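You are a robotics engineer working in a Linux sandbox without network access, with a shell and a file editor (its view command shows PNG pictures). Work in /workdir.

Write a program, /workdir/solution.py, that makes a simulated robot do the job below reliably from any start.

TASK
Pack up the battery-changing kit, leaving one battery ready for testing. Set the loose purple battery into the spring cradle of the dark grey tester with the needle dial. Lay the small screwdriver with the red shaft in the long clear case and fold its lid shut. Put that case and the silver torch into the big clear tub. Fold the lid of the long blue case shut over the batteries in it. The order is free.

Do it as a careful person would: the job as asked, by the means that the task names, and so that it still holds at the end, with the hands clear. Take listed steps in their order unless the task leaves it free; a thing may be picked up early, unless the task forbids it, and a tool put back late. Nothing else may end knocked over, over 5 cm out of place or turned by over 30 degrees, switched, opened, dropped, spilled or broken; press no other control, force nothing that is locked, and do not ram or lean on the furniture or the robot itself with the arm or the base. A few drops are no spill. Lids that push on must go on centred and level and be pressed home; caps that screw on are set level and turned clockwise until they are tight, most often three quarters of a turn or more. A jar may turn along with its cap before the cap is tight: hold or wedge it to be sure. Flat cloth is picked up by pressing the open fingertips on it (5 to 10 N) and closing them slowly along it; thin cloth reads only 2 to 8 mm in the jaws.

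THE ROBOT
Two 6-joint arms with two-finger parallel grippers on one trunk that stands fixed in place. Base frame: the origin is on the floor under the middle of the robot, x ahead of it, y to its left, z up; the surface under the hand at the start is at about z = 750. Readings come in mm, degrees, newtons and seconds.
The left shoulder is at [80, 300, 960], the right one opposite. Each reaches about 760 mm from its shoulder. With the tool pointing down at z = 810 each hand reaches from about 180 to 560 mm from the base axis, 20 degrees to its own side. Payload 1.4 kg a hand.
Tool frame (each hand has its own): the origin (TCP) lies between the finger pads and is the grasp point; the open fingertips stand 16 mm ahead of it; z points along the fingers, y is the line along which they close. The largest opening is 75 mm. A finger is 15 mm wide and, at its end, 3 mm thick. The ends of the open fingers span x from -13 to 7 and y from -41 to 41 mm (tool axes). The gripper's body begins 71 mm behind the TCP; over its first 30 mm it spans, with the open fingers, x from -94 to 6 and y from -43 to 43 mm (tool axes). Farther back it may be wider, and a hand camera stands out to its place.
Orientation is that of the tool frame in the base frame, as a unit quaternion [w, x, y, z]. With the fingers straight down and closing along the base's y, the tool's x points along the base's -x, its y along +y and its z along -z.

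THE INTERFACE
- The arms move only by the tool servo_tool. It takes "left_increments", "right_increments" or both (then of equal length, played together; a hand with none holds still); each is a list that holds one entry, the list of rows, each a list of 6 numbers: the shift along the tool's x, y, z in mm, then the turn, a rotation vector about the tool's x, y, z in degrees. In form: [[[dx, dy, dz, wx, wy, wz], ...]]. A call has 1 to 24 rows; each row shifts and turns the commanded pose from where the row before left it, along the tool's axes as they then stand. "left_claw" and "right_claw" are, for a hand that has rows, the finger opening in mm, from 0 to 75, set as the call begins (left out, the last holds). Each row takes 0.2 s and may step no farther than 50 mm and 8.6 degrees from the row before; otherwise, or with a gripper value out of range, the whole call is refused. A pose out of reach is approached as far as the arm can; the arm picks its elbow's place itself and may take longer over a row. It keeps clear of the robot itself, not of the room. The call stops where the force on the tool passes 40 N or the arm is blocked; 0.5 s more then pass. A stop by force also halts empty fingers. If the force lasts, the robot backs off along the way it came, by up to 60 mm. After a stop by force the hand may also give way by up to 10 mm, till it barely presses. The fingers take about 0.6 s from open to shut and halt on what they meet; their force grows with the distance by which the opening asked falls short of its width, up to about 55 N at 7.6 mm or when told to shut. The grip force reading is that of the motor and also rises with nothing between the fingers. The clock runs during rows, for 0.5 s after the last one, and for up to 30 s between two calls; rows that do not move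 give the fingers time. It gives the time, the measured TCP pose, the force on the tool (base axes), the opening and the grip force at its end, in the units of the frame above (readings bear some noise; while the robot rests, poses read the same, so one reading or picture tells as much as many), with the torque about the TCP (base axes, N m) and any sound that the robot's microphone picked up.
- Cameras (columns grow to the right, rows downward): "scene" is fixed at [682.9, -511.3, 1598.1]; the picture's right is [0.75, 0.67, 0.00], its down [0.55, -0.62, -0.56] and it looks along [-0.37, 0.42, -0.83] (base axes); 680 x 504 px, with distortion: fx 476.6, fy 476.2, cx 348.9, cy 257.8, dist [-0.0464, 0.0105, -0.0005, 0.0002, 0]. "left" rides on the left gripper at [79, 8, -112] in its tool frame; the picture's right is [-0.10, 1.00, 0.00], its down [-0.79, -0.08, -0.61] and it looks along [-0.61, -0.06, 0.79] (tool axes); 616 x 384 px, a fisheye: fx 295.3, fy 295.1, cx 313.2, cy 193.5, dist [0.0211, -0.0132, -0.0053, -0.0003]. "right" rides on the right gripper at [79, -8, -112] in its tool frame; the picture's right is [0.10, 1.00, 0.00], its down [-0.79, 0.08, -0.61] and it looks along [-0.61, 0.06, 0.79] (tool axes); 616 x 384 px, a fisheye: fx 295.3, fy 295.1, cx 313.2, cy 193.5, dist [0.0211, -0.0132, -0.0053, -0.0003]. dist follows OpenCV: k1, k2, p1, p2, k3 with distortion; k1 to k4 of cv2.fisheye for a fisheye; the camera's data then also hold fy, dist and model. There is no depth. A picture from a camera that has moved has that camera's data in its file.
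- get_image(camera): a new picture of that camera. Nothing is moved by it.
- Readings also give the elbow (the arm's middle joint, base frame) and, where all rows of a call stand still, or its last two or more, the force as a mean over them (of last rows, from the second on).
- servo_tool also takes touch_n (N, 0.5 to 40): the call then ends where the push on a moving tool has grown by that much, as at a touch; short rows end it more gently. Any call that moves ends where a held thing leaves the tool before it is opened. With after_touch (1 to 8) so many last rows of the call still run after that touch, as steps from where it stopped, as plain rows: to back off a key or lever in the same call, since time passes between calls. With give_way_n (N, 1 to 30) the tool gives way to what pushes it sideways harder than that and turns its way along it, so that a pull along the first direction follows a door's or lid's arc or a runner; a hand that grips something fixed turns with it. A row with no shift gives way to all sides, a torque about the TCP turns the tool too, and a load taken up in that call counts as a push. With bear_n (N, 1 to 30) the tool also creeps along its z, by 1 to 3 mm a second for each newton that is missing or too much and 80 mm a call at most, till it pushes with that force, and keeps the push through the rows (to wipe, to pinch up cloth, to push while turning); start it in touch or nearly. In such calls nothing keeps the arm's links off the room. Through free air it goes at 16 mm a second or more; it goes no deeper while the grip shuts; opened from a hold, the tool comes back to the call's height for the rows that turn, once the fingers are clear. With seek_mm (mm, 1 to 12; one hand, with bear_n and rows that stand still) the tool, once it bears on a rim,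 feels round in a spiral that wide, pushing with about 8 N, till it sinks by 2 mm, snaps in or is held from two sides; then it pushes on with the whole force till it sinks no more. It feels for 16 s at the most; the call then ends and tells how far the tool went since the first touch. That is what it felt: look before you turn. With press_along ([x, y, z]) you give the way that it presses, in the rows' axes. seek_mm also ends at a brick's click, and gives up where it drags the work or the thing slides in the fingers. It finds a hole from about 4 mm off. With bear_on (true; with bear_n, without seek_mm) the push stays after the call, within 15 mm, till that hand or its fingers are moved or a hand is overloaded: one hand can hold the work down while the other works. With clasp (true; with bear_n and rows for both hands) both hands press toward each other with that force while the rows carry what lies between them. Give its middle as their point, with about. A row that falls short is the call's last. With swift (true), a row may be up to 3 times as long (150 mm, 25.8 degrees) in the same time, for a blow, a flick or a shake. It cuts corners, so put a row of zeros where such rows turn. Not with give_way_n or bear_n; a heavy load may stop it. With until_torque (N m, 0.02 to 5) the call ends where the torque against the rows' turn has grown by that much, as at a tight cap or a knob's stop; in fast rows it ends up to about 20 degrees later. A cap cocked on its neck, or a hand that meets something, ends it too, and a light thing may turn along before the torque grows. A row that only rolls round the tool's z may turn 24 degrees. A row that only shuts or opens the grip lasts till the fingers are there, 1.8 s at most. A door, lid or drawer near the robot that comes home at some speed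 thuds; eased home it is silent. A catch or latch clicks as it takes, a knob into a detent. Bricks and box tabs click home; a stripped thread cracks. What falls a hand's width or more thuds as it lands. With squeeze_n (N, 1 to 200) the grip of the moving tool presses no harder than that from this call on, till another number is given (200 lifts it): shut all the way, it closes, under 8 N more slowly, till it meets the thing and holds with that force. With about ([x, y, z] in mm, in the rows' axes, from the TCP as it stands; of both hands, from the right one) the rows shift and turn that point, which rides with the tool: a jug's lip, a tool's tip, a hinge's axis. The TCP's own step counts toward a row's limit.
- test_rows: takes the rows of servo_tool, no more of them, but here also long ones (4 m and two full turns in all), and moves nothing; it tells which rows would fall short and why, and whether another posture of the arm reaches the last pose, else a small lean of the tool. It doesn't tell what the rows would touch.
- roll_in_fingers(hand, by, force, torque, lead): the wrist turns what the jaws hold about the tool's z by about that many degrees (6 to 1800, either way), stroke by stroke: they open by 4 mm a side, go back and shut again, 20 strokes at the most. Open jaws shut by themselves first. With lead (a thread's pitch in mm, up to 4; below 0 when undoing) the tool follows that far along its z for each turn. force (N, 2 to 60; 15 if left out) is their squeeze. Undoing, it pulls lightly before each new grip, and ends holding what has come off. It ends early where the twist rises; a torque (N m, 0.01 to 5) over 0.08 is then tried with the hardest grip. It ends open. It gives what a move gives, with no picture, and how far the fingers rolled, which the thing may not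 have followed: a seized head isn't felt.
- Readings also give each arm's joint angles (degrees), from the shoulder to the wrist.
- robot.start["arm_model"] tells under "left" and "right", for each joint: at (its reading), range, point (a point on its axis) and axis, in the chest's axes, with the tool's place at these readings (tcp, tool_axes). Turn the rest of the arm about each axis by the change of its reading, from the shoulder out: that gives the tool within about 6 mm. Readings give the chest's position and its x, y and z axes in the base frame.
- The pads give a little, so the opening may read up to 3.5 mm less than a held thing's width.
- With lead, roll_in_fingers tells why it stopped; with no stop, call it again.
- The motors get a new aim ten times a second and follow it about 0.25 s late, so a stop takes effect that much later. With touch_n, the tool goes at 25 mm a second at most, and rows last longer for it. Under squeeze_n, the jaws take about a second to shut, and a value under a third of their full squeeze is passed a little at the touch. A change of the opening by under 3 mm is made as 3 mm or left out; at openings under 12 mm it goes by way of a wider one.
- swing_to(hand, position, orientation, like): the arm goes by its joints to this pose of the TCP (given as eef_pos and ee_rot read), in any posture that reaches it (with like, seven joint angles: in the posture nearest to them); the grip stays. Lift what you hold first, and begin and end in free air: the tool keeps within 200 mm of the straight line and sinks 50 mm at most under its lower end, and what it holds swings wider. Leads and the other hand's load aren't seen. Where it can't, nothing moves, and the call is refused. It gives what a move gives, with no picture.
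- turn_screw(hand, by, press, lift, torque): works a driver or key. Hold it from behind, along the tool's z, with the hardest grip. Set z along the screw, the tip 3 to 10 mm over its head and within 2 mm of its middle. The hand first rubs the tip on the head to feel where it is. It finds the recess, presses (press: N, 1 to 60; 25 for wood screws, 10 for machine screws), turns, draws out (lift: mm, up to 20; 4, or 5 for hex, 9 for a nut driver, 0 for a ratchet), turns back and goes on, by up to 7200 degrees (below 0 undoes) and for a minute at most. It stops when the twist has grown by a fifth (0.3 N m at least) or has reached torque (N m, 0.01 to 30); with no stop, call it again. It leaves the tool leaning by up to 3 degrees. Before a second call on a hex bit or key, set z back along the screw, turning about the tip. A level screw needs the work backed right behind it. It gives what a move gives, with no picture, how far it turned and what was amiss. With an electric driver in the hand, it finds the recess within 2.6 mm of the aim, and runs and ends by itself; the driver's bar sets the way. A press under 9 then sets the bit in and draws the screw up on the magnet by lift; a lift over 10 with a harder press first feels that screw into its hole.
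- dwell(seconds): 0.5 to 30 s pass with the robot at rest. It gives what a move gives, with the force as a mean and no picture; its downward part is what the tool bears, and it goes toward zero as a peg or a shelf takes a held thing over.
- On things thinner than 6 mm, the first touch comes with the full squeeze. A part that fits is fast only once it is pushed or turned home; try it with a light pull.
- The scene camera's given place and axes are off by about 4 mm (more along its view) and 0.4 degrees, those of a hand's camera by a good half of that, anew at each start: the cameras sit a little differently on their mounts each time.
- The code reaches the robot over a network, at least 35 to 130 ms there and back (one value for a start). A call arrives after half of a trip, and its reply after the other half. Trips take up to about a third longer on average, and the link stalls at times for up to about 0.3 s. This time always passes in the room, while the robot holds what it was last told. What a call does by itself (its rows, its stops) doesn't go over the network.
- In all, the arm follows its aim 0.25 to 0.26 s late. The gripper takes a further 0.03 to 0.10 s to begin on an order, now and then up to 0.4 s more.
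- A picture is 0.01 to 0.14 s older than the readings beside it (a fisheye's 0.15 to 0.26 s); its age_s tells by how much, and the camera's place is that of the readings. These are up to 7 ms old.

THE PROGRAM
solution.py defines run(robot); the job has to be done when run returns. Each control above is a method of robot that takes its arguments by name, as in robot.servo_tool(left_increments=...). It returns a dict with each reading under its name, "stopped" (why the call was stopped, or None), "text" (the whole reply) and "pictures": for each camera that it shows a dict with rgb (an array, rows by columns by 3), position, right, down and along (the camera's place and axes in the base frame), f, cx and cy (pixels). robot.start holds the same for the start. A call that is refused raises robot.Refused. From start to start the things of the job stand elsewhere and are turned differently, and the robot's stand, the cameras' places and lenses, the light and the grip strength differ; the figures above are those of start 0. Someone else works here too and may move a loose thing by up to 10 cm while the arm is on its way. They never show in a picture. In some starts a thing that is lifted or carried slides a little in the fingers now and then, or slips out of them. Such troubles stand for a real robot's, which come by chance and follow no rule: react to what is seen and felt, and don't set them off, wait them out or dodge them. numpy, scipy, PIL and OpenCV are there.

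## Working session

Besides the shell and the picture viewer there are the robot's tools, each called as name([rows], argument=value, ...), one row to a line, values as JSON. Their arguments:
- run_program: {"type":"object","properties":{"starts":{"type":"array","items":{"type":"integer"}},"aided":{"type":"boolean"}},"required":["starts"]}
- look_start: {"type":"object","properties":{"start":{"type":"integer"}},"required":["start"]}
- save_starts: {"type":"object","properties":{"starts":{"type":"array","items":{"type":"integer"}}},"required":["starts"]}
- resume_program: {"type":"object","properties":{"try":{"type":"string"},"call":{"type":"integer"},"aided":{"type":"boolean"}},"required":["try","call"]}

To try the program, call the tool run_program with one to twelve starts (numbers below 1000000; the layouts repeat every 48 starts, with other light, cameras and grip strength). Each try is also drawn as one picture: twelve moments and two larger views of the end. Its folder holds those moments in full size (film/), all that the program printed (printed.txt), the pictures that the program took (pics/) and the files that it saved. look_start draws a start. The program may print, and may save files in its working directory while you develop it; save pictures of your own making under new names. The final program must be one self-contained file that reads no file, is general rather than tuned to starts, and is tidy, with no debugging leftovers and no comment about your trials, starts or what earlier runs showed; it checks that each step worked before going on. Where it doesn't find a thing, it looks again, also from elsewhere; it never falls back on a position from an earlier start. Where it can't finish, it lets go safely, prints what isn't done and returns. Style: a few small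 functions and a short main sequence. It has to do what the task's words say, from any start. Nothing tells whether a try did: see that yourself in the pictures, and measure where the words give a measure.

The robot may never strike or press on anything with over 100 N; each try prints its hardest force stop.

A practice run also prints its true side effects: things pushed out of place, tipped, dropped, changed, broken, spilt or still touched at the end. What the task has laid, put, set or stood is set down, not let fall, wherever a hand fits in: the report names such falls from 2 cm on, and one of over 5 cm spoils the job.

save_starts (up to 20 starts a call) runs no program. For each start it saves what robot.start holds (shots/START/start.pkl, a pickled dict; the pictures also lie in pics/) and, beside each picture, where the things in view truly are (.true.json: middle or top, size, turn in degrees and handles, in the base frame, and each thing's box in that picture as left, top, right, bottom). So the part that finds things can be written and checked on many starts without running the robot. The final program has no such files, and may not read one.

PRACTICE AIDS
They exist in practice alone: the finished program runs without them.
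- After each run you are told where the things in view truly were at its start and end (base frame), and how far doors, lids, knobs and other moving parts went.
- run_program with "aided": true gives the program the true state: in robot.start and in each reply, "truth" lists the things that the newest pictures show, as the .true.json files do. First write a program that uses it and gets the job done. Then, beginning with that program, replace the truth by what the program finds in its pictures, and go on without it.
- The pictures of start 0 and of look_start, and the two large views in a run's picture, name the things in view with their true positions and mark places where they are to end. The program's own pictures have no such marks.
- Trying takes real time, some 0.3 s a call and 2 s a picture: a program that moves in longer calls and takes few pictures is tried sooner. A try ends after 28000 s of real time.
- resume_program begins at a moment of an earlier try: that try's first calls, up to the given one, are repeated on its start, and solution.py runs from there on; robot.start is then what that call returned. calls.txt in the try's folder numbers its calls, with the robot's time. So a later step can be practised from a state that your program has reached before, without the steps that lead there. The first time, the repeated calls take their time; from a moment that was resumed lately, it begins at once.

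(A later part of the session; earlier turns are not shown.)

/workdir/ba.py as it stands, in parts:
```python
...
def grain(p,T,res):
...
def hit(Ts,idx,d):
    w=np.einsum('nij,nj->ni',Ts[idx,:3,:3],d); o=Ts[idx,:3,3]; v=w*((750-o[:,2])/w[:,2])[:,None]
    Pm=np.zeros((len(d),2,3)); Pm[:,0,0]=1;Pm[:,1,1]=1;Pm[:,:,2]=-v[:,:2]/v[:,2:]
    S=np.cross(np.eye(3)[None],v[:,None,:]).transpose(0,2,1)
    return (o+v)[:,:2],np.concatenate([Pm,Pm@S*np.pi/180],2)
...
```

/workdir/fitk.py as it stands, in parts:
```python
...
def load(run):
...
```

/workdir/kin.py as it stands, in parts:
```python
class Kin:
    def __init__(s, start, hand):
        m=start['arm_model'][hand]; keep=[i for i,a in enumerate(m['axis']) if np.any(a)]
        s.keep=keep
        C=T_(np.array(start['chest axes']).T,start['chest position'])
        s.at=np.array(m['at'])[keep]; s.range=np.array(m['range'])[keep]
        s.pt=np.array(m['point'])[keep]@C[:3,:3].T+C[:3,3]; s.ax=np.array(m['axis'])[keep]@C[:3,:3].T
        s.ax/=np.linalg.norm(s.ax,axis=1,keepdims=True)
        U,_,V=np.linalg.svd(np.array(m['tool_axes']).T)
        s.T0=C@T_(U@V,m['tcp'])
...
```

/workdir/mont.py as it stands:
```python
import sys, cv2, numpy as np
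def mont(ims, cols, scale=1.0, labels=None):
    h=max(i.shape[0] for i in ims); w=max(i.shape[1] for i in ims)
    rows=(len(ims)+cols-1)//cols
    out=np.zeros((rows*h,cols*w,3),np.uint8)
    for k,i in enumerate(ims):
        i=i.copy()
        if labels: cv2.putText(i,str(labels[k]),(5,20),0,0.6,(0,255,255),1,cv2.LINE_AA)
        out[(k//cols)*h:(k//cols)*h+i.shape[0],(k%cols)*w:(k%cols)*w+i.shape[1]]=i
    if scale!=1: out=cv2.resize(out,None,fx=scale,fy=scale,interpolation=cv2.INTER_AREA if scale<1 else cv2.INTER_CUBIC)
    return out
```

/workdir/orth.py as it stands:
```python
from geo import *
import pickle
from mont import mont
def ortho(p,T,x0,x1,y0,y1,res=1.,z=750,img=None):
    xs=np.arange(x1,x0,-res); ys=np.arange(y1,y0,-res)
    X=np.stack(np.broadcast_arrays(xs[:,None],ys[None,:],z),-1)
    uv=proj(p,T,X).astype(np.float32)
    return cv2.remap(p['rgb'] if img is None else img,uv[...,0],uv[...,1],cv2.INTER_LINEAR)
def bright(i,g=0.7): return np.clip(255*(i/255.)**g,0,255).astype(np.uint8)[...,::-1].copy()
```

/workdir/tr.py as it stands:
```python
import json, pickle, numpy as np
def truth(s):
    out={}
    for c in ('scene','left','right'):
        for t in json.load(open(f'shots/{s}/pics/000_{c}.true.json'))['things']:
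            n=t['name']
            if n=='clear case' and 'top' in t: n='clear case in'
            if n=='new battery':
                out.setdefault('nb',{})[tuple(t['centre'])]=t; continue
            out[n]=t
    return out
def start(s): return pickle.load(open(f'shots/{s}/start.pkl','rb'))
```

View /workdir/v/m.png

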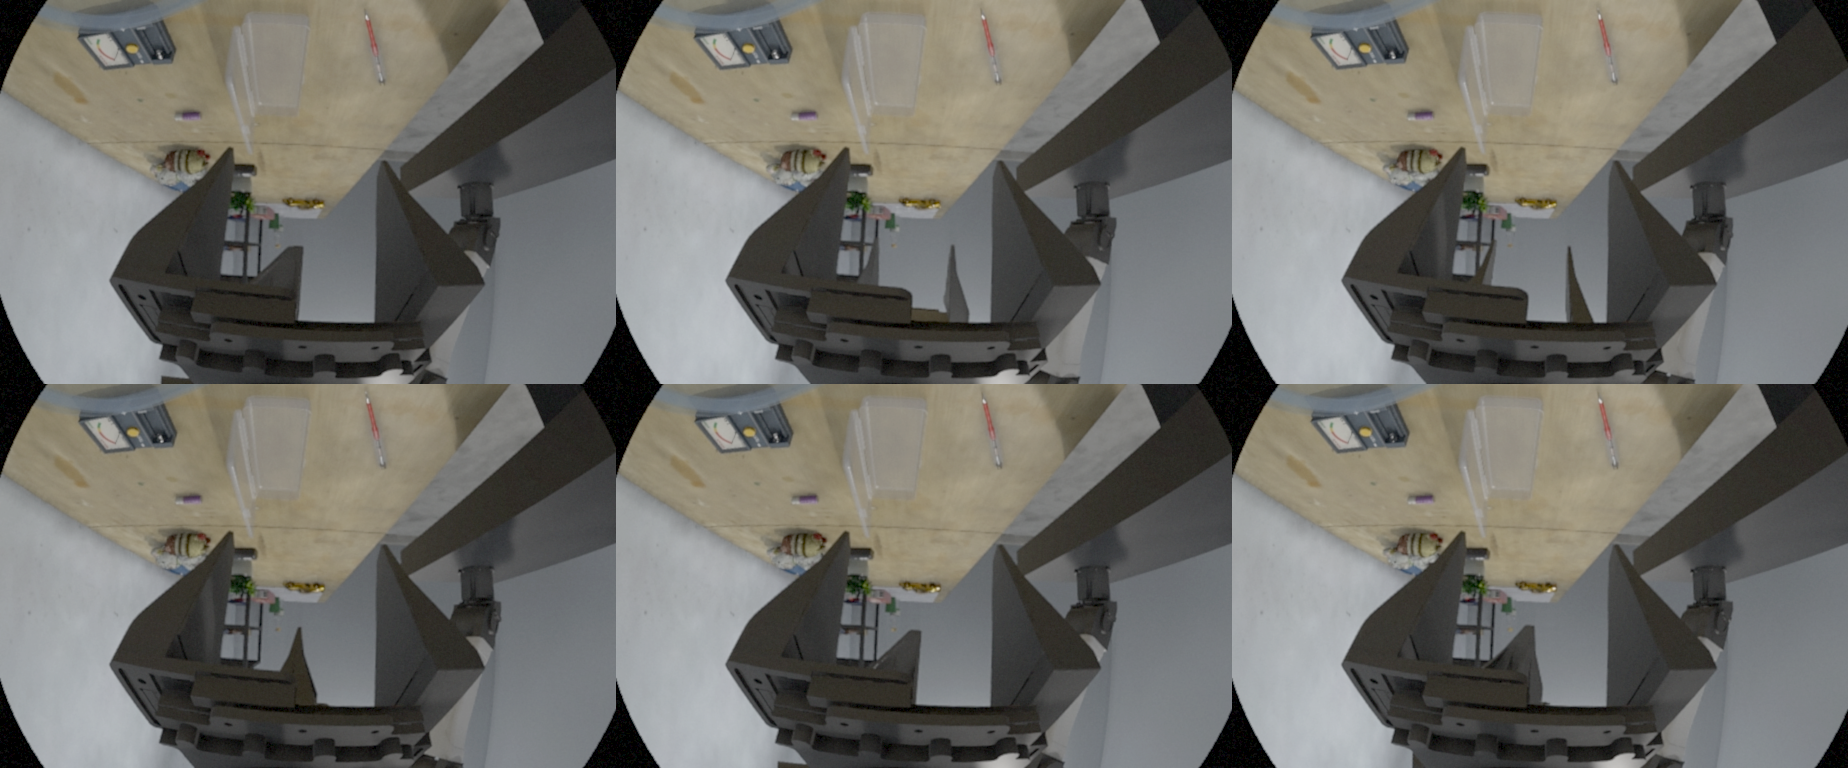

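```bash
cd /workdir; python3 ba.py runs/006_start15; python3 -c "
from orth import *
st,sc,log=pickle.load(open('runs/006_start15/log.pkl','rb'))
print(len(log))
ims=[bright(l[2]['rgb'],0.75)[:300] for l in log]
sel=[11,14,15,16,17,18,19,20,21,22,23,24,25,26,28,29,30]
sel=[11,14,17,18,19,21,22,24,25,27,28,29]
cv2.imwrite('v/m.png',mont([ims[i] for i in sel],3,1,sel))
"
```

```text
2.0 50 2628 [ 0.5   0.97  2.05 28.14] 220 1.9321503639221191
2.0 24 3277 [0.27 0.51 1.03 2.11] 473 3.165576457977295
1.5 9 6935 [0.33 0.63 1.26 2.44] 890 5.072937250137329
1.0 4 6582 [0.31 0.6  1.13 1.89] 896 9.243728160858154
29Traceback (most recent call last):
  File "<string>", line 8, in <module>
    cv2.imwrite('v/m.png',mont([ims[i] for i in sel],3,1,sel))
                                ~~~^^^
IndexError: list index out of range
```

View /workdir/v/m.png

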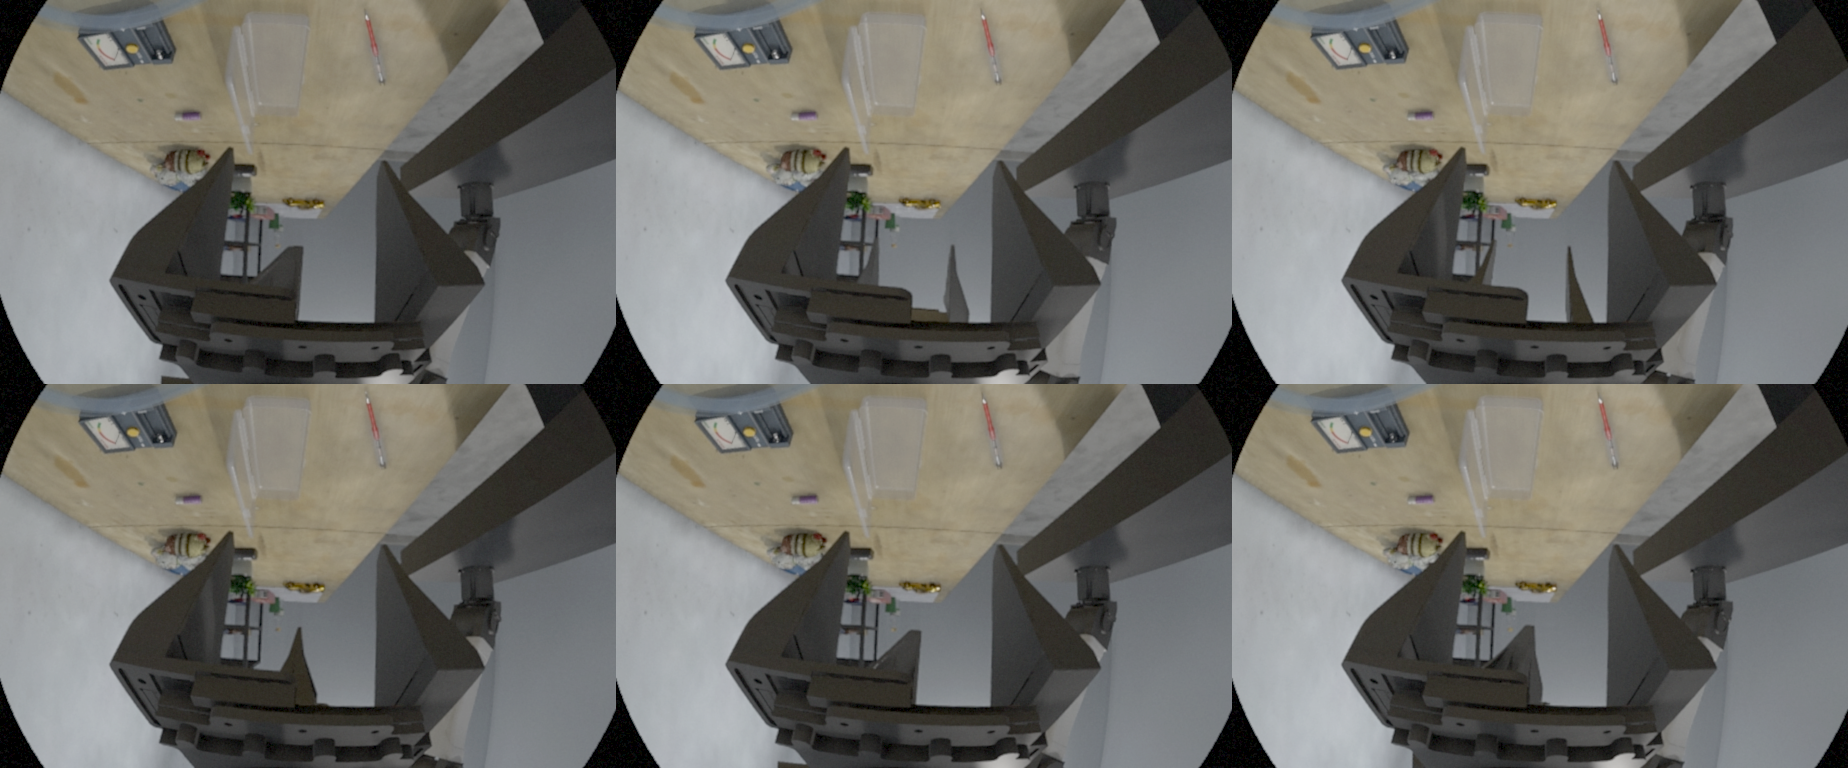

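```bash
cd /workdir; python3 -c "
from orth import *
st,sc,log=pickle.load(open('runs/006_start15/log.pkl','rb'))
ims=[bright(l[2]['rgb'],0.75)[:300] for l in log]
sel=[11,13,15,17,18,19,20,21,23,24,26,27]
cv2.imwrite('v/m.png',mont([ims[i] for i in sel],3,1,sel))
"
```

```text
(no output)
```

View /workdir/v/m.png

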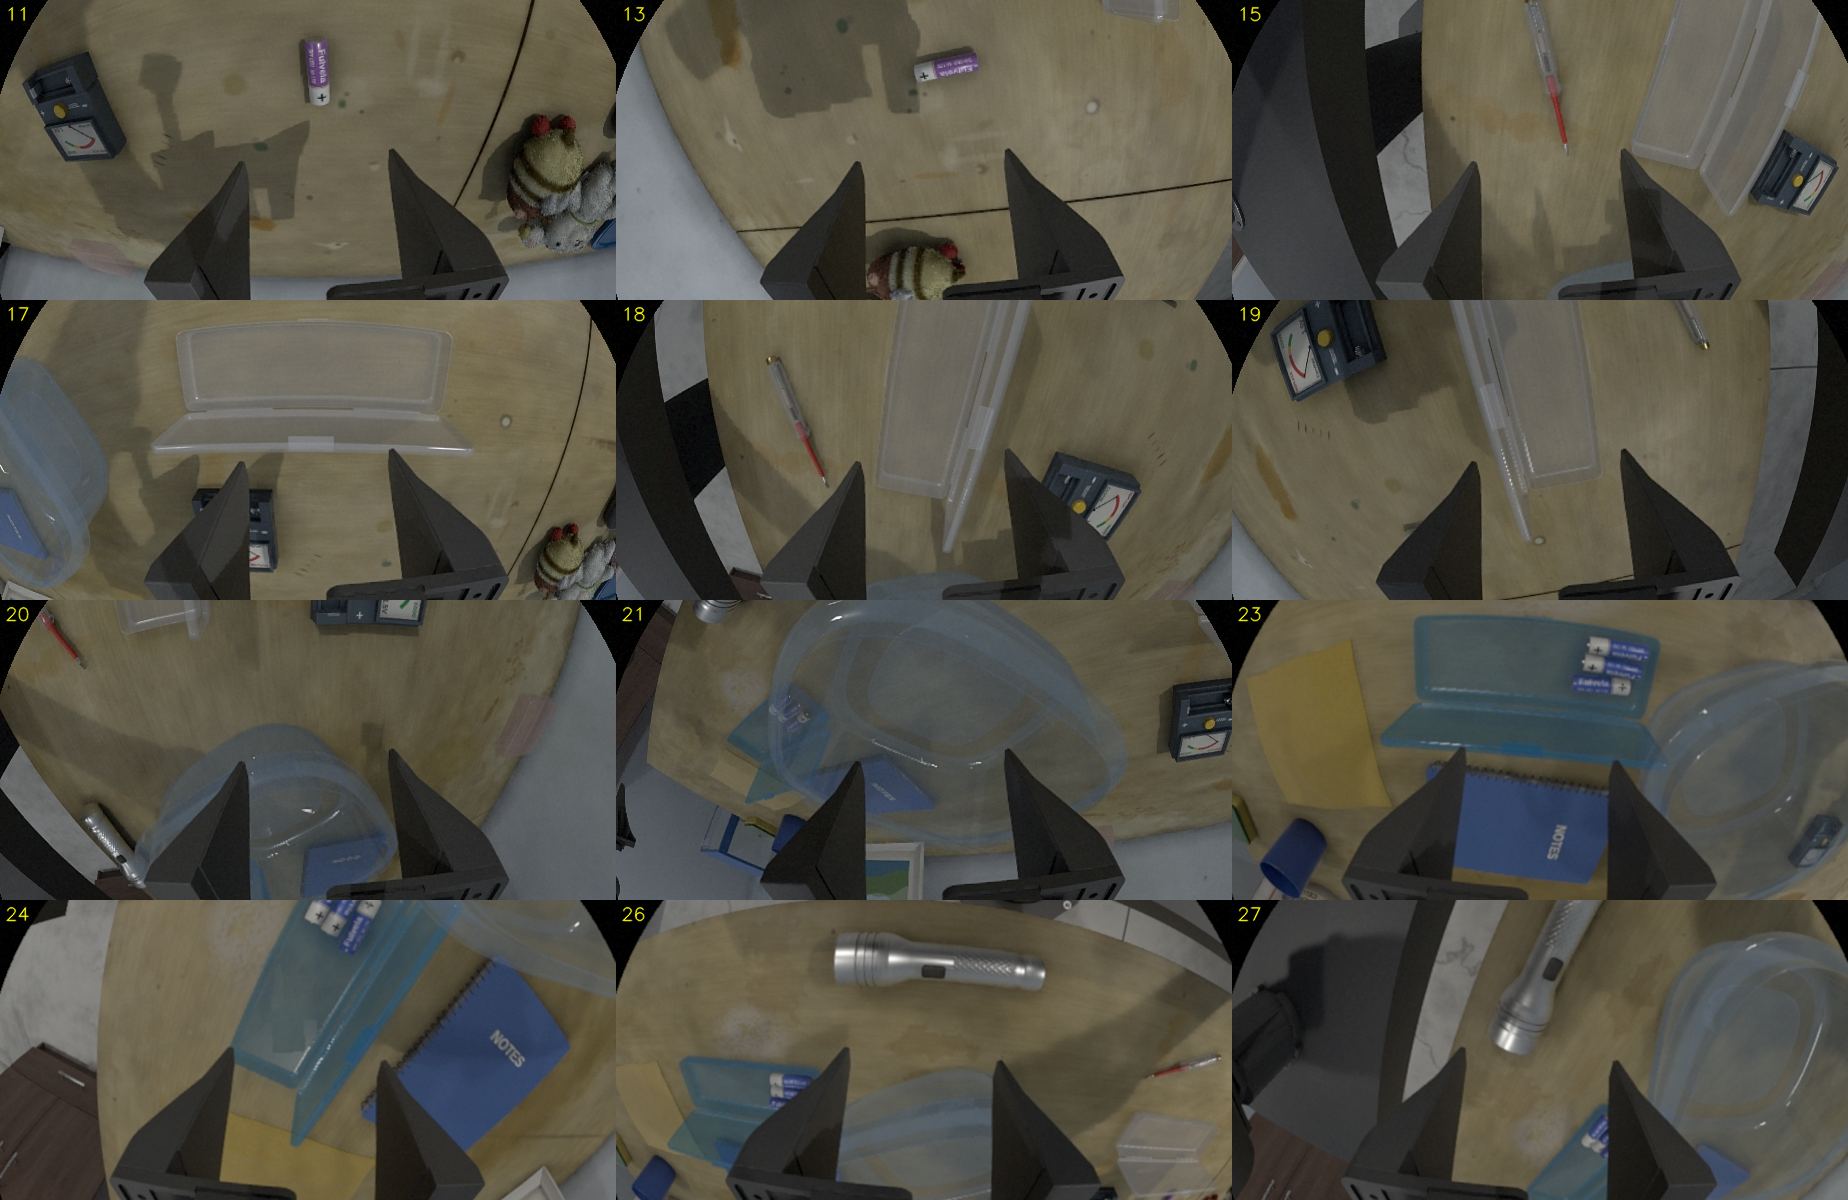

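```bash
mkdir -p /workdir/src; cd /workdir/src; cat > a_geometry.py <<'E'
"""Packs up the battery-changing kit and leaves one battery in the tester.

Lengths are in mm, angles in degrees, poses are 4 x 4 matrices in the base frame.
"""
import itertools

import cv2
import numpy as np
from scipy import sparse
from scipy.optimize import least_squares, minimize
from scipy.spatial.transform import Rotation

TABLE = 750.0
X, Y, Z = np.eye(3)
inv, norm = np.linalg.inv, np.linalg.norm


class Trouble(Exception):
    """A step did not work out; the message says how."""


# ---------------------------------------------------------------- geometry

def turn(vector):
    """The pose that turns by a rotation vector."""
    result = np.eye(4)
    result[:3, :3] = cv2.Rodrigues(np.radians(np.asarray(vector, float)))[0]
    return result


def shift(vector):
    result = np.eye(4)
    result[:3, 3] = vector
    return result


def step_pose(step):
    return shift(step[:3]) @ turn(step[3:])


def angles(pose):
    """The rotation vector of a pose."""
    return np.degrees(Rotation.from_matrix(pose[:3, :3]).as_rotvec())


def difference(pose, other):
    """The shift and the turn, along the base's axes, that lead from other to pose."""
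    return np.r_[pose[:3, 3] - other[:3, 3], angles(pose[:3, :3] @ other[:3, :3].T)]


def nudged(pose, change):
    """The pose after a shift and a turn along the base's axes; undoes difference."""
    result = turn(change[3:]) @ pose
    result[:3, 3] = pose[:3, 3] + change[:3]
    return result


def frame(axes, origin):
    u, _, v = np.linalg.svd(np.array(axes, float).T)
    result = shift(origin)
    result[:3, :3] = u @ v
    return result


def apply(pose, points):
    return np.asarray(points) @ pose[:3, :3].T + pose[:3, 3]


def flat_pose(x, y, yaw):
    """The pose of a thing that lies on the table."""
    return shift([x, y, TABLE]) @ turn(yaw * Z)


def heading(vector):
    return np.degrees(np.arctan2(vector[1], vector[0]))


def lattice(xs, ys, zs):
    return np.stack(np.meshgrid(xs, ys, zs, indexing="ij"), -1).reshape(-1, 3).astype(float)


def between(start, end, pace, turn_pace=6.0):
    """Poses on the straight line from start to end, the last one being end."""
    change = difference(end, start)
    count = int(np.ceil(max(norm(change[:3]) / pace, norm(change[3:]) / turn_pace, 1)))
    return [nudged(start, change * (i + 1) / count) for i in range(count)]


E
cat > b_chain.py <<'E'
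# ---------------------------------------------------------------- the arm's model

class Chain:
    """One arm's kinematics, as read from the motors and as it truly stands.

    errors holds the joints' zero errors (6), the camera's shift and turn on its mount (6)
    and the lean of the stand (2).
    """
    ERROR_SPREAD = np.array([1, 1, 1, 3, 2, 2, 3, 3, 3, 0.3, 0.3, 0.3, 0.7, 0.7])
    SAG = np.array([0, 0.04, 0.13, 0.55, 0.8, 0])       # degrees for each N m
    MASSES = np.array([0, 1.3, 1.0, 0.35, 0.35, 0.7])   # kg, of the link after each joint
    PLAY = np.array([0.1, 0.04, 0, 0, 0.05, 0.04])      # degrees that a link trails its motor

    def __init__(self, start, side):
        model = start["arm_model"][side]
        chest = frame(start["chest axes"], start["chest position"])
        self.used = [i for i, axis in enumerate(model["axis"]) if np.any(axis)]
        self.home = np.array(model["at"])[self.used]
        self.limits = np.array(model["range"])[self.used]
        self.points = apply(chest, np.array(model["point"])[self.used])
        self.axes = np.array(model["axis"])[self.used] @ chest[:3, :3].T
        self.axes /= norm(self.axes, axis=1, keepdims=True)
        self.tool = chest @ frame(model["tool_axes"], model["tcp"])
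        self.mount = inv(self.tool) @ camera_pose(start["pictures"][side])
        self.errors = np.zeros(14)

    def forward(self, joints):
        """The tool's pose and each joint's point and axis."""
        pose, points, axes = np.eye(4), [], []
        for point, axis, angle in zip(self.points, self.axes, joints - self.home):
            points.append(pose[:3, :3] @ point + pose[:3, 3])
            axes.append(pose[:3, :3] @ axis)
            link = turn(axis * angle)
            link[:3, 3] = point - link[:3, :3] @ point
            pose = pose @ link
        return pose @ self.tool, np.array(points), np.array(axes)

    def inverse(self, pose, seed):
        """The joint angles nearest to seed that give the pose, and how far they miss it."""
        joints, weight = np.array(seed, float), np.array([1, 1, 1, 200, 200, 200])
        for _ in range(30):
            now, points, axes = self.forward(joints)
            turn_left = cv2.Rodrigues(pose[:3, :3] @ now[:3, :3].T)[0].ravel()
            miss = np.r_[pose[:3, 3] - now[:3, 3], turn_left] * weight
            if norm(miss) < 0.02:
                break
            slope = np.vstack([np.cross(axes, now[:3, 3] - points).T, axes.T]) * weight[:, None]
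            step = np.degrees(np.linalg.solve(slope.T @ slope + 9 * np.eye(6), slope.T @ miss))
            joints = np.clip(joints + step / max(1, abs(step).max() / 25), *self.limits.T)
        return joints, norm(miss)

    def sag(self, joints):
        """How far each joint gives under the arm's own weight."""
        tool, points, axes = self.forward(joints)
        centres = np.array([points[0], points[1:3].mean(0), points[2:4].mean(0), points[3],
                            points[4], apply(tool, [-43, 0, -90])])
        moments = [self.MASSES[i:] @ (centres[i:] - points[i]) for i in range(6)]
        return self.SAG * np.sum(np.cross(moments, -0.00981 * Z) * axes, 1)

    def lean(self, errors):
        return shift(self.points[0]) @ turn([errors[12], errors[13], 0]) @ shift(-self.points[0])

    def true_pose(self, links, errors):
        """The tool's true pose; links are the motors' angles with sag and play added."""
        return self.lean(errors) @ self.forward(links + errors[:6])[0]

    def true_camera(self, links, errors):
        return self.true_pose(links, errors) @ self.mount @ step_pose(errors[6:12])

    def motors_for(self, pose, seed):
        """The motors' angles that truly give the pose, or None where it is out of reach."""
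        links, miss = self.inverse(inv(self.lean(self.errors)) @ pose, seed)
        motors = links - self.errors[:6] - self.sag(links)
        spare = np.minimum(motors - self.limits[:, 0], self.limits[:, 1] - motors)
        return motors if miss < 0.2 and spare.min() > 2 and motors[2] > 30 else None


E
cat > c_views.py <<'E'
# ---------------------------------------------------------------- pictures

def camera_pose(picture):
    return frame([picture["right"], picture["down"], picture["along"]], picture["position"])


def sample(image, pixels, border=0):
    """The image's values at an array of pixels of any shape."""
    flat = pixels.reshape(-1, 2).astype(np.float32)
    padded = np.pad(flat, ((0, -len(flat) % 1024), (0, 0))).reshape(-1, 1024, 2)
    values = cv2.remap(image, padded, None, cv2.INTER_LINEAR, borderValue=(border,) * 4)
    return values.reshape(-1, *image.shape[2:])[:len(flat)].reshape(pixels.shape[:-1] + image.shape[2:])


def blur(image, sigma):
    return cv2.GaussianBlur(image, (0, 0), sigma)


class View:
    """A picture with the best estimate of where it was taken from."""

    def __init__(self, picture, chain=None, links=None):
        self.lens, self.chain, self.links = picture, chain, links
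        self.pose = self.given = camera_pose(picture)
        self.own_error = np.zeros(6)
        self.rgb = np.asarray(picture["rgb"], np.float32)
        self.grain = None
        self.measure_tints()

    def measure_tints(self):
        """Colours as log ratios relative to the table's wood, which cancels the colour cast."""
        logs = np.log(blur(self.rgb, 1.0) + 3)
        red, blue = logs[..., 0] - logs[..., 1], logs[..., 2] - logs[..., 1]
        wood = (blue < -0.25) & (red > -0.1) & (logs[..., 1] > 3)
        self.red, self.blue = red - np.median(red[wood]), blue - np.median(blue[wood])
        self.light = logs[..., 1] - np.median(logs[..., 1][wood])

    def project(self, points):
        x, y, z = np.moveaxis(apply(inv(self.pose), points), -1, 0)
        k, radius = self.lens["dist"], np.hypot(x, y) + 1e-9
        if self.lens.get("model") == "fisheye":
            angle = np.arctan2(radius, z).clip(0, 1.5)
            scale = angle * np.polyval([k[3], k[2], k[1], k[0], 1], angle ** 2) / radius
            u, v = x * scale, y * scale
        else:
            x, y = x / np.maximum(z, radius / 2), y / np.maximum(z, radius / 2)
            square = x * x + y * y
            scale = np.polyval([k[4], k[1], k[0], 1], square)
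            u = x * scale + 2 * k[2] * x * y + k[3] * (square + 2 * x * x)
            v = y * scale + 2 * k[3] * x * y + k[2] * (square + 2 * y * y)
        return np.stack([self.lens["f"] * u + self.lens["cx"], self.lens["fy"] * v + self.lens["cy"]], -1)


# ---------------------------------------------------------------- calibration on the table's grain

CELL = 1.5
TABLE_CELLS = lattice(np.arange(160, 900, CELL), np.arange(-800, 800, CELL), [TABLE]).reshape(-1, 1067, 3)


def map_grain(view):
    """Lays the wood's fine pattern out on the table's plane, leaving out things and shadows' edges."""
    grey = np.log(view.rgb.mean(2) + 8)
    smooth = blur(grey, 2.0)
    edge = np.hypot(cv2.Sobel(smooth, -1, 1, 0), cv2.Sobel(smooth, -1, 0, 1)) / 8 > EDGE
    wood = (abs(blur(view.red, 1.5)) < 0.16) & (abs(blur(view.blue, 1.5) + 0.18) < 0.3) & (view.light > -1.3)
    wood = cv2.erode((wood & ~edge).astype(np.float32), np.ones((5, 5)))
    pixels, offsets = view.project(TABLE_CELLS), TABLE_CELLS - view.pose[:3, 3]
    steep = norm(offsets[..., :2], axis=-1) < 2 * (view.pose[2, 3] - TABLE)
    mask = ((sample(wood, pixels) > 0.9) & steep).astype(np.float32)
    values = sample(grey, pixels) * mask
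    fine, coarse = (blur(values, s / CELL) / (blur(mask, s / CELL) + 1e-4) for s in (1.3, 6))
    view.grain = np.tanh((fine - coarse) / 0.025) * mask, cv2.blur(mask, (41, 41)), view.pose


def peak_offset(before, peak, after):
    return (after - before) / (2 * (2 * peak - before - after) + 1e-9)


def match_grain(one, other, reach, half=20):
    """Pairs of rays, each in its camera's axes, that meet the same patch of the table."""
    (first, first_cover, first_pose), (second, second_cover, second_pose) = one.grain, other.grain
    cells = int(reach / CELL)
    rim, pairs = half + cells, []
    shared = (first_cover > 0.65) & (second_cover > 0.5)
    for i, j in np.argwhere(shared[rim:-rim:half, rim:-rim:half]) * half + rim:
        scores = cv2.matchTemplate(second[i - rim:i + rim + 1, j - rim:j + rim + 1],
                                   first[i - half:i + half + 1, j - half:j + half + 1], cv2.TM_CCORR_NORMED)
        _, best, _, (col, row) = cv2.minMaxLoc(scores)
        if best > 0.35 and 0 < row < 2 * cells and 0 < col < 2 * cells:
            moved = [row - cells + peak_offset(*scores[row - 1:row + 2, col]),
                     col - cells + peak_offset(*scores[row, col - 1:col + 2]), 0]
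            pairs.append([apply(inv(first_pose), TABLE_CELLS[i, j]),
                          apply(inv(second_pose), TABLE_CELLS[i, j] + CELL * np.array(moved))])
    return np.reshape(pairs, (-1, 2, 3))


def meet_table(poses, rays):
    """Where rays meet the table, and how that moves with a shift and a turn of their camera."""
    along = np.einsum("nij,nj->ni", poses[:, :3, :3], rays)
    along *= ((TABLE - poses[:, 2, 3]) / along[:, 2])[:, None]
    by_shift = np.concatenate([np.tile(np.eye(2), (len(rays), 1, 1)), -along[:, :2, None] / along[:, 2:, None]], 2)
    by_turn = np.radians(np.cross(along[:, None], by_shift))
    return (poses[:, :3, 3] + along)[:, :2], np.concatenate([by_shift, by_turn], 2)


class Calibration:
    """Finds the arms' errors and the cameras' true poses that make all pictures agree on the table."""
    OWN_SPREAD = {"scene": np.array([5, 5, 5, 0.4, 0.4, 0.4]), "hand": np.array([0.5, 0.5, 0.5, 0.1, 0.1, 0.1])}

    def __init__(self, chains):
        self.chains, self.views, self.matches = chains, [], {}

    def place(self, view):
        base = view.chain.true_camera(view.links, view.chain.errors) if view.chain else view.given
        view.pose = nudged(base, view.own_error)

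    def begin(self, views):
        self.views = list(views)
        for reach in (54, 24, 9):
            for view in self.views:
                self.place(view)
                map_grain(view)
            self.matches = {(i, j): match_grain(views[i], views[j], reach)
                            for i, j in itertools.combinations(range(len(views)), 2)}
            self.solve(np.geomspace(reach / 2, max(1, reach / 15), 8))

    def add(self, view):
        self.place(view)
        map_grain(view)
        overlaps = [np.sum((view.grain[1] > 0.65) & (old.grain[1] > 0.5)) for old in self.views]
        for j in np.argsort(overlaps)[-6:]:
            self.matches[len(self.views), j] = match_grain(view, self.views[j], 9)
        self.views.append(view)
        self.solve([3, 1.5, 1])

    def pose_slopes(self):
        """How each view's pose changes with the unknowns: the arms' errors, then each view's own."""
        count = len(self.views)
        slopes = np.hstack([np.zeros((6 * count, 28)), np.eye(6 * count)])
        for i, view in enumerate(self.views):
            if view.chain:
                chain, column = view.chain, 14 * self.chains.index(view.chain)
                poses = [chain.true_camera(view.links, chain.errors + e) for e in 0.01 * np.eye(15, 14)]
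                slopes[6 * i:6 * i + 6, column:column + 14] = np.transpose(
                    [difference(pose, poses[-1]) / 0.01 for pose in poses[:-1]])
        return slopes

    def solve(self, tolerances):
        rays = np.concatenate(list(self.matches.values()))
        owners = np.repeat(list(self.matches), [len(m) for m in self.matches.values()], 0)
        columns = np.broadcast_to(6 * owners[:, None, :, None] + np.arange(6), (len(rays), 2, 2, 6)).ravel()
        spreads = np.concatenate([chain.ERROR_SPREAD for chain in self.chains] +
                                 [self.OWN_SPREAD["hand" if view.chain else "scene"] for view in self.views])
        slopes = self.pose_slopes()
        for tolerance in tolerances:
            poses = np.array([view.pose for view in self.views])
            (a, by_a), (b, by_b) = (meet_table(poses[owners[:, k]], rays[:, k]) for k in (0, 1))
            weight = 1 / (1 + np.sum((a - b) ** 2, 1) / tolerance ** 2) / max(tolerance / 2, 1)
            entries = np.stack([by_a, -by_b], 2) * weight[:, None, None, None]
            jacobian = sparse.csr_matrix((entries.ravel(), (np.arange(2 * len(rays)).repeat(12), columns)),
                                         (2 * len(rays), len(slopes)))
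            state = np.concatenate([c.errors for c in self.chains] + [v.own_error for v in self.views])
            normal = slopes.T @ (jacobian.T @ jacobian).toarray() @ slopes + np.diag(spreads ** -2.0)
            pull = slopes.T @ (jacobian.T @ ((a - b) * weight[:, None]).ravel()) + state / spreads ** 2
            state -= np.linalg.solve(normal, pull)
            for chain, errors in zip(self.chains, state[:28].reshape(2, 14)):
                chain.errors = errors
            for view, error in zip(self.views, state[28:].reshape(-1, 6)):
                view.own_error = error
                self.place(view)
        self.misses, self.normal = norm(a - b, axis=1), normal


EDGE = 0.025
E
cd ..; cat > dev.py <<'E'
import glob,pickle,time,sys,json
for f in sorted(glob.glob('/workdir/src/[a-y]_*.py')): exec(compile(open(f).read(),f,'exec'))
from mont import mont
np.set_printoptions(precision=2,suppress=True,linewidth=200)
def bright(i,g=0.7): return np.clip(255*(i/255.)**g,0,255).astype(np.uint8)[...,::-1].copy()
def old_views(run):
    st,sc,log=pickle.load(open(run+'/log.pkl','rb'))
    ch={h:Chain(st,h) for h in ('left','right')}; V=[View(sc['pictures']['scene'])]
    for h,r,p,c in log:
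        k=ch[h]; q,_=k.inverse(camera_pose(p)@inv(k.mount),np.array(r[h+'_joint angles'])[k.used]); qc,_=k.inverse(c,q)
        V.append(View(p,k,q+k.sag(q)-k.PLAY*np.tanh((qc-q)/0.1))); V[-1].q=q; V[-1].lag=qc-q
    return st,list(ch.values()),V
E
cat > t1.py <<'E'
exec(open('dev.py').read())
EDGE=float(sys.argv[1])
for run in ('runs/005_start7','runs/005_start0','runs/005_start12'):
    st,ch,V=old_views(run); t=time.time(); C=Calibration(ch)
    first=V[:1]+V[1:37:6]+V[37::4]; C.begin(first); t1=time.time()-t
    P=np.array([k.errors for k in ch]); P0={id(v):v.chain.true_camera(v.links,v.chain.errors) for v in V[1:]}
    print(run,'begin',len(first),t1,len(C.misses),np.percentile(C.misses,[50,75,90]))
    for v in V:
        if v not in first: C.add(v)
    print(' all',time.time()-t,len(C.misses),np.percentile(C.misses,[50,75,90]),'own',np.std([v.own_error for v in V[1:]],0),'scene',V[0].own_error)
    print(' pred err of begin',np.sqrt(np.mean([difference(P0[id(v)],v.pose)**2 for v in V[1:]],0)))
    for k,p in zip(ch,P): print('   ',p,'\n   ',k.errors)
E
python3 t1.py 0.025 > o1.txt & python3 t1.py 9 > o2.txt; wait; cat o1.txt; grep -v '^    ' o2.txt
```

```text
runs/005_start7 begin 12 3.503364324569702 1473 [0.55 0.97 1.61]
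 all 21.910988330841064 13665 [0.57 0.99 1.61] own [0.94 0.67 0.49 0.07 0.09 0.1 ] scene [-22.14   1.21  -4.85   0.36  -0.03  -0.2 ]
 pred err of begin [1.57 1.66 0.95 0.1  0.16 0.28]
    [ 0.6   0.72 -0.11  1.79  2.15  2.59 -0.25 -2.86  1.38 -0.01  0.02 -0.05 -0.04 -1.24] 
    [ 0.82  0.7  -0.12  1.81  2.17  2.5   0.   -2.97  0.51 -0.04 -0.01 -0.08 -0.02 -1.17]
    [-0.59  1.65 -2.56  5.09 -0.84  0.95  3.2  -2.13  1.36 -0.41  0.37  0.23  0.25 -0.87] 
    [-0.79  0.77 -0.77  3.94 -1.18  0.94  2.29  0.68 -0.28 -0.28  0.28  0.18  0.04 -0.68]
runs/005_start0 begin 12 4.972069978713989 2196 [0.53 0.96 1.62]
 all 24.66416335105896 20489 [0.51 0.87 1.42] own [0.4  0.45 0.33 0.04 0.09 0.08] scene [-11.68 -10.62   2.16  -0.14  -0.25  -0.78]
 pred err of begin [0.52 0.76 0.62 0.12 0.12 0.1 ]
    [ 0.15  0.53  0.38  0.19 -0.7  -3.33 -0.42  1.37  2.55 -0.39  0.24  0.29 -0.13 -1.01] 
    [ 0.28  0.42  0.24  0.36 -0.6  -3.24 -0.23  1.08  2.97 -0.29  0.13  0.2  -0.06 -0.97]
    [-0.19  1.34 -0.32  2.26  0.73 -1.29 -0.76 -2.74 -0.53  0.04 -0.03 -0.04  0.45 -1.47] 
    [-0.16  1.07 -0.3   2.39  0.75 -1.23 -0.91 -2.96 -0.25  0.07 -0.03 -0.03  0.39 -1.39]
runs/005_start12 begin 12 3.89947509765625 1042 [1.14 1.96 2.92]
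 all 21.127026557922363 10377 [1.02 1.83 2.94] own [0.36 0.39 0.21 0.06 0.07 0.09] scene [ 19.77 -12.74  -6.01   0.06   0.15  -0.9 ]
 pred err of begin [1.15 2.06 0.66 0.13 0.12 0.22]
    [ 0.47 -0.47  0.07 -3.81  0.02  0.09  0.28 -1.26 -2.35 -0.23  0.22  0.16  0.16 -0.62] 
    [ 0.68  0.16 -0.29 -3.88  0.02  0.09  0.04 -0.27 -3.7  -0.17  0.26  0.2   0.19 -0.87]
    [-0.49  0.6  -0.15 -1.78 -0.08  3.22  1.29 -1.09  0.22 -0.01 -0.04  0.03 -0.08 -1.34] 
    [-0.91  0.59  0.07 -1.96 -0.11  3.01  1.42 -0.44 -1.45 -0.08 -0.02  0.03 -0.04 -1.26]
runs/005_start7 begin 12 4.22969126701355 2128 [0.59 1.13 2.04]
 all 27.417471170425415 20931 [0.63 1.13 2.03] own [1.03 0.72 0.55 0.07 0.1  0.09] scene [-21.81   1.62  -4.9    0.36  -0.04  -0.16]
 pred err of begin [1.58 1.68 0.95 0.09 0.16 0.29]
runs/005_start0 begin 12 6.251704216003418 3183 [0.53 1.08 1.99]
 all 31.97166919708252 29834 [0.5  0.94 1.7 ] own [0.42 0.47 0.33 0.04 0.08 0.08] scene [-11.43 -10.63   1.99  -0.14  -0.22  -0.78]
 pred err of begin [0.57 0.6  0.56 0.1  0.11 0.1 ]
runs/005_start12 begin 12 4.96690821647644 1802 [1.09 1.97 3.24]
 all 22.278503894805908 17042 [1.   1.88 3.19] own [0.42 0.46 0.25 0.06 0.07 0.09] scene [ 20.14 -12.67  -5.63   0.06   0.14  -0.92]
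 pred err of begin [1.   1.73 1.02 0.11 0.12 0.22]
```

```bash
cd /workdir; cat >> dev.py <<'E'
import geo
from tr import truth,start
def onplane(v,uv,z): return geo.onplane(v.lens,v.pose,uv,z)
def button(v,c):
    uv=v.project(np.array(c,float)); H,W=v.red.shape
    if not(10<uv[0]<W-10 and 10<uv[1]<H-10): return None
    m=((v.blue<-0.45)&(v.light>-0.5)).astype(np.uint8); n,l,s,ce=cv2.connectedComponentsWithStats(m)
    ok=[i for i in range(1,n) if s[i,4]>6 and norm(onplane(v,ce[i],c[2])-c)<40]
    if not ok: return None
    i=max(ok,key=lambda i:-v.blue[l==i].min())
    return (onplane(v,ce[i],c[2]-1)-c)[:2]
E
cat > t2.py <<'E'
exec(open('dev.py').read())
E=[]
for s in range(60):
    T=truth(s)
    if 'tester cradle' not in T: continue
    c=np.array(T['tester cradle']['top'])+[24,3,17]; e=button(View(start(s)['pictures']['scene']),c)
    if e is not None: E.append(e)
print(len(E),np.median(E,0),np.median(np.abs(E),0),np.round(E[:20]).tolist())
for run in ('runs/005_start7','runs/005_start0','runs/005_start12'):
    st,ch,V=old_views(run); C=Calibration(ch); c=np.array(truth(int(run.split('t')[-1]))['tester cradle']['top'])+[24,3,17]
    print(run,'scene given',button(V[0],c)); C.begin(V[:1]+V[1::2])
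    print([np.round(e,1).tolist() for v in C.views if (e:=button(v,c)) is not None])
E
python3 t2.py
```

```text
25 [-0.92  0.59] [3.93 4.52] [[-7.0, 5.0], [3.0, 8.0], [10.0, -2.0], [-3.0, 7.0], [-3.0, 3.0], [-6.0, -3.0], [-8.0, 5.0], [-4.0, -4.0], [-0.0, -5.0], [-1.0, 2.0], [4.0, -1.0], [-3.0, 7.0], [-1.0, 1.0], [-5.0, 7.0], [-7.0, -6.0], [1.0, 10.0], [-7.0, -5.0], [-9.0, -1.0], [11.0, -4.0], [8.0, -0.0]]
runs/005_start7 scene given None
[[-11.1, -1.1], [-10.1, -0.9], [-11.2, -0.4], [-10.5, -0.3], [-10.7, -2.1], [-11.9, -1.9], [-12.2, -0.9], [-12.2, -0.8], [-10.7, -0.6], [-10.8, -1.0], [-11.5, -1.9], [-12.9, -3.2], [-11.9, -1.3], [-10.9, -1.5]]
runs/005_start0 scene given None
[[-9.7, -2.7], [-9.0, -2.8], [-9.6, -2.9], [-9.2, -2.3], [-8.8, -1.7], [-8.4, -3.2], [-9.6, -2.8], [-9.6, -2.5], [-9.4, -2.3], [-9.6, -4.6], [-9.3, -5.0], [-8.2, -4.2]]
runs/005_start12 scene given None
[[12.7, -6.9], [11.5, -6.9], [13.2, -8.3], [12.8, -6.9], [12.7, -7.7], [12.2, -7.2], [12.0, -8.4], [11.6, -7.6], [12.6, -8.1], [12.6, -7.4]]
```

```bash
cd /workdir; python3 - <<'E'
s=open('src/b_chain.py').read()
s=s.replace("""and the lean of the stand (2).""","""and the shift and lean of the arm's foot (6).""")
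s=s.replace("0.3, 0.3, 0.3, 0.7, 0.7])","0.3, 0.3, 0.3, 10, 10, 6, 0.5, 1, 0.1])")
s=s.replace("np.zeros(14)","np.zeros(18)").replace("turn([errors[12], errors[13], 0])","step_pose(errors[12:])")
open('src/b_chain.py','w').write(s)
s=open('src/c_views.py').read()
s=s.replace("6 * count, 28","6 * count, 36").replace("14 * self","18 * self").replace("np.eye(15, 14)","np.eye(19, 18)").replace("column + 14","column + 18").replace("state[:28].reshape(2, 14)","state[:36].reshape(2, 18)").replace("state[28:]","state[36:]")
open('src/c_views.py','w').write(s)
E
python3 t1.py 0.025 > o1.txt & python3 t2.py > o2.txt; wait; cat o1.txt; tail -n +2 o2.txt | cut -c1-150
```

```text
runs/005_start7 begin 12 3.786705732345581 1498 [0.53 0.94 1.59]
 all 20.414867877960205 13760 [0.56 0.97 1.6 ] own [0.69 0.53 0.39 0.05 0.07 0.09] scene [-4.93  2.31 -3.76  0.38 -0.07  0.32]
 pred err of begin [1.08 1.2  0.73 0.08 0.11 0.11]
    [ 0.54  0.7   0.02  1.64  2.19  2.75 -0.08 -2.89  1.85  0.05  0.01 -0.07  6.33 -2.19  1.09  0.02 -1.27 -0.01] 
    [ 0.46  0.6  -0.88  2.64  2.16  2.66  0.21 -2.12 -0.71 -0.03 -0.01 -0.09  6.76 -2.42 -5.17  0.03 -1.18 -0.  ]
    [-0.11  1.21 -2.83  5.72 -1.08  1.14  2.43 -1.16  0.28 -0.36  0.28  0.18 10.61 -6.69 -4.86  0.2  -0.8  -0.  ] 
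    [-0.06  0.46 -2.12  5.59 -1.27  1.12  2.56  2.05 -1.61 -0.26  0.26  0.17 12.95 -6.8  -9.81  0.   -0.71 -0.  ]
runs/005_start0 begin 12 3.8804304599761963 2186 [0.54 0.95 1.55]
 all 20.973966121673584 20441 [0.5  0.87 1.41] own [0.33 0.44 0.33 0.04 0.08 0.08] scene [-2.16 -0.66  0.56 -0.14 -0.26 -0.07]
 pred err of begin [0.49 0.71 0.61 0.12 0.12 0.11]
    [-0.51  0.47  0.07  0.56 -0.71 -3.37 -0.4   1.74  2.35 -0.39  0.24  0.3   0.05 -0.14 -2.72 -0.12 -1.01  0.01] 
    [-0.42  0.23 -0.2   0.98 -0.62 -3.24 -0.2   1.63  2.6  -0.29  0.13  0.2   0.4   0.88 -4.26 -0.04 -0.97  0.  ]
    [ 0.45  0.89  0.09  2.26  0.71 -1.27 -0.87 -2.67 -0.18  0.03 -0.03 -0.03  8.34  1.93 -1.12  0.42 -1.45  0.  ] 
    [ 0.58  0.85 -0.63  2.94  0.76 -1.2  -0.9  -2.48 -0.43  0.06 -0.02 -0.03  8.24  1.75 -3.72  0.4  -1.37  0.01]
runs/005_start12 begin 12 3.043335199356079 1030 [1.12 1.89 2.91]
 all 14.747888565063477 10237 [1.04 1.84 2.94] own [0.35 0.39 0.21 0.06 0.07 0.08] scene [ 2.38 -0.06 -6.07  0.06  0.15  0.06]
 pred err of begin [0.98 1.83 0.73 0.13 0.1  0.12]
    [-0.06 -0.4  -0.02 -3.86  0.11  0.2   0.25 -0.89 -2.04 -0.11  0.21  0.15 -9.23  0.47  0.6   0.12 -0.66  0.  ] 
    [-0.25  0.09 -0.82 -3.28  0.03  0.11  0.1   0.06 -4.11 -0.18  0.26  0.19 -9.83  0.42 -3.84  0.2  -0.92  0.  ]
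    [ 0.21  0.38  0.16 -1.94 -0.09  3.21  1.12 -0.92 -0.25 -0.02 -0.03  0.04 -0.51 -3.33  0.94  0.   -1.25  0.  ] 
    [ 0.1   0.54  0.16 -2.   -0.11  3.06  1.44 -0.64 -1.19 -0.08 -0.03  0.03  0.31 -0.17  0.35 -0.02 -1.27  0.  ]
runs/005_start7 scene given None
[[-3.9, -1.5], [-2.9, -1.3], [-3.8, -1.0], [-3.2, -0.8], [-3.5, -2.6], [-4.6, -2.4], [-4.9, -1.4], [-5.0, -1.4], [-3.3, -1.1], [-3.4, -1.5], [-4.2, -2
runs/005_start0 scene given None
[[-6.8, 4.7], [-6.2, 4.7], [-6.8, 4.6], [-6.3, 5.1], [-5.9, 5.8], [-5.6, 4.4], [-6.7, 4.6], [-6.7, 5.0], [-6.6, 5.1], [-6.8, 2.8], [-6.6, 2.2], [-5.3,
runs/005_start12 scene given None
[[4.6, 1.5], [3.4, 1.7], [5.1, 0.3], [4.6, 1.3], [4.5, 1.0], [4.1, 1.5], [3.8, 0.2], [3.4, 0.9], [4.4, 0.6], [4.6, 1.3]]
```

```bash
cd /workdir; cat >> dev.py <<'E'
def calibrated(run):
    st,ch,V=old_views(run); C=Calibration(ch); C.begin(V); return st,ch,V,C
def plane(v,F,xs,ys,z,img=None):
    P=apply(F,lattice(xs,ys,[z])).reshape(len(xs),len(ys),3)
    return sample(v.rgb if img is None else img,v.project(P))
E
cat > t3.py <<'E'
exec(open('dev.py').read())
st,ch,V,C=calibrated('runs/006_start15')
for v in V: v.grain=None
pickle.dump([(v.lens,v.pose) for v in V],open('p006.pkl','wb'))
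c=np.array([554,71,760.])+[24,3,17]
print([(i,np.round(e,1).tolist()) for i,v in enumerate(V) if (e:=button(v,c)) is not None])
ims=[bright(plane(v,flat_pose(554,71,0),np.arange(100,-30,-.4),np.arange(55,-50,-.4),20),0.55) for v in V[1:12]]
cv2.imwrite('v/m.png',mont(ims,6,1,list(range(1,12))))
E
python3 t3.py
```

```text
[(1, [-5.6, -1.0]), (2, [-5.6, -1.4]), (3, [-9.6, -0.5]), (4, [-9.1, -0.7]), (5, [-9.5, -0.4]), (6, [-9.7, -0.1]), (7, [-10.3, -0.2]), (8, [-9.5, -1.3]), (9, [-9.4, -1.5]), (10, [-10.0, -1.6]), (11, [-9.5, -2.0]), (12, [26.7, -24.6]), (13, [-9.6, 2.0]), (15, [-10.3, -1.4]), (16, [-10.8, -0.4]), (17, [-10.3, -1.5]), (19, [-10.6, 0.1]), (20, [-9.7, -1.3]), (22, [-10.9, -1.7]), (23, [-10.7, -2.1])]
```

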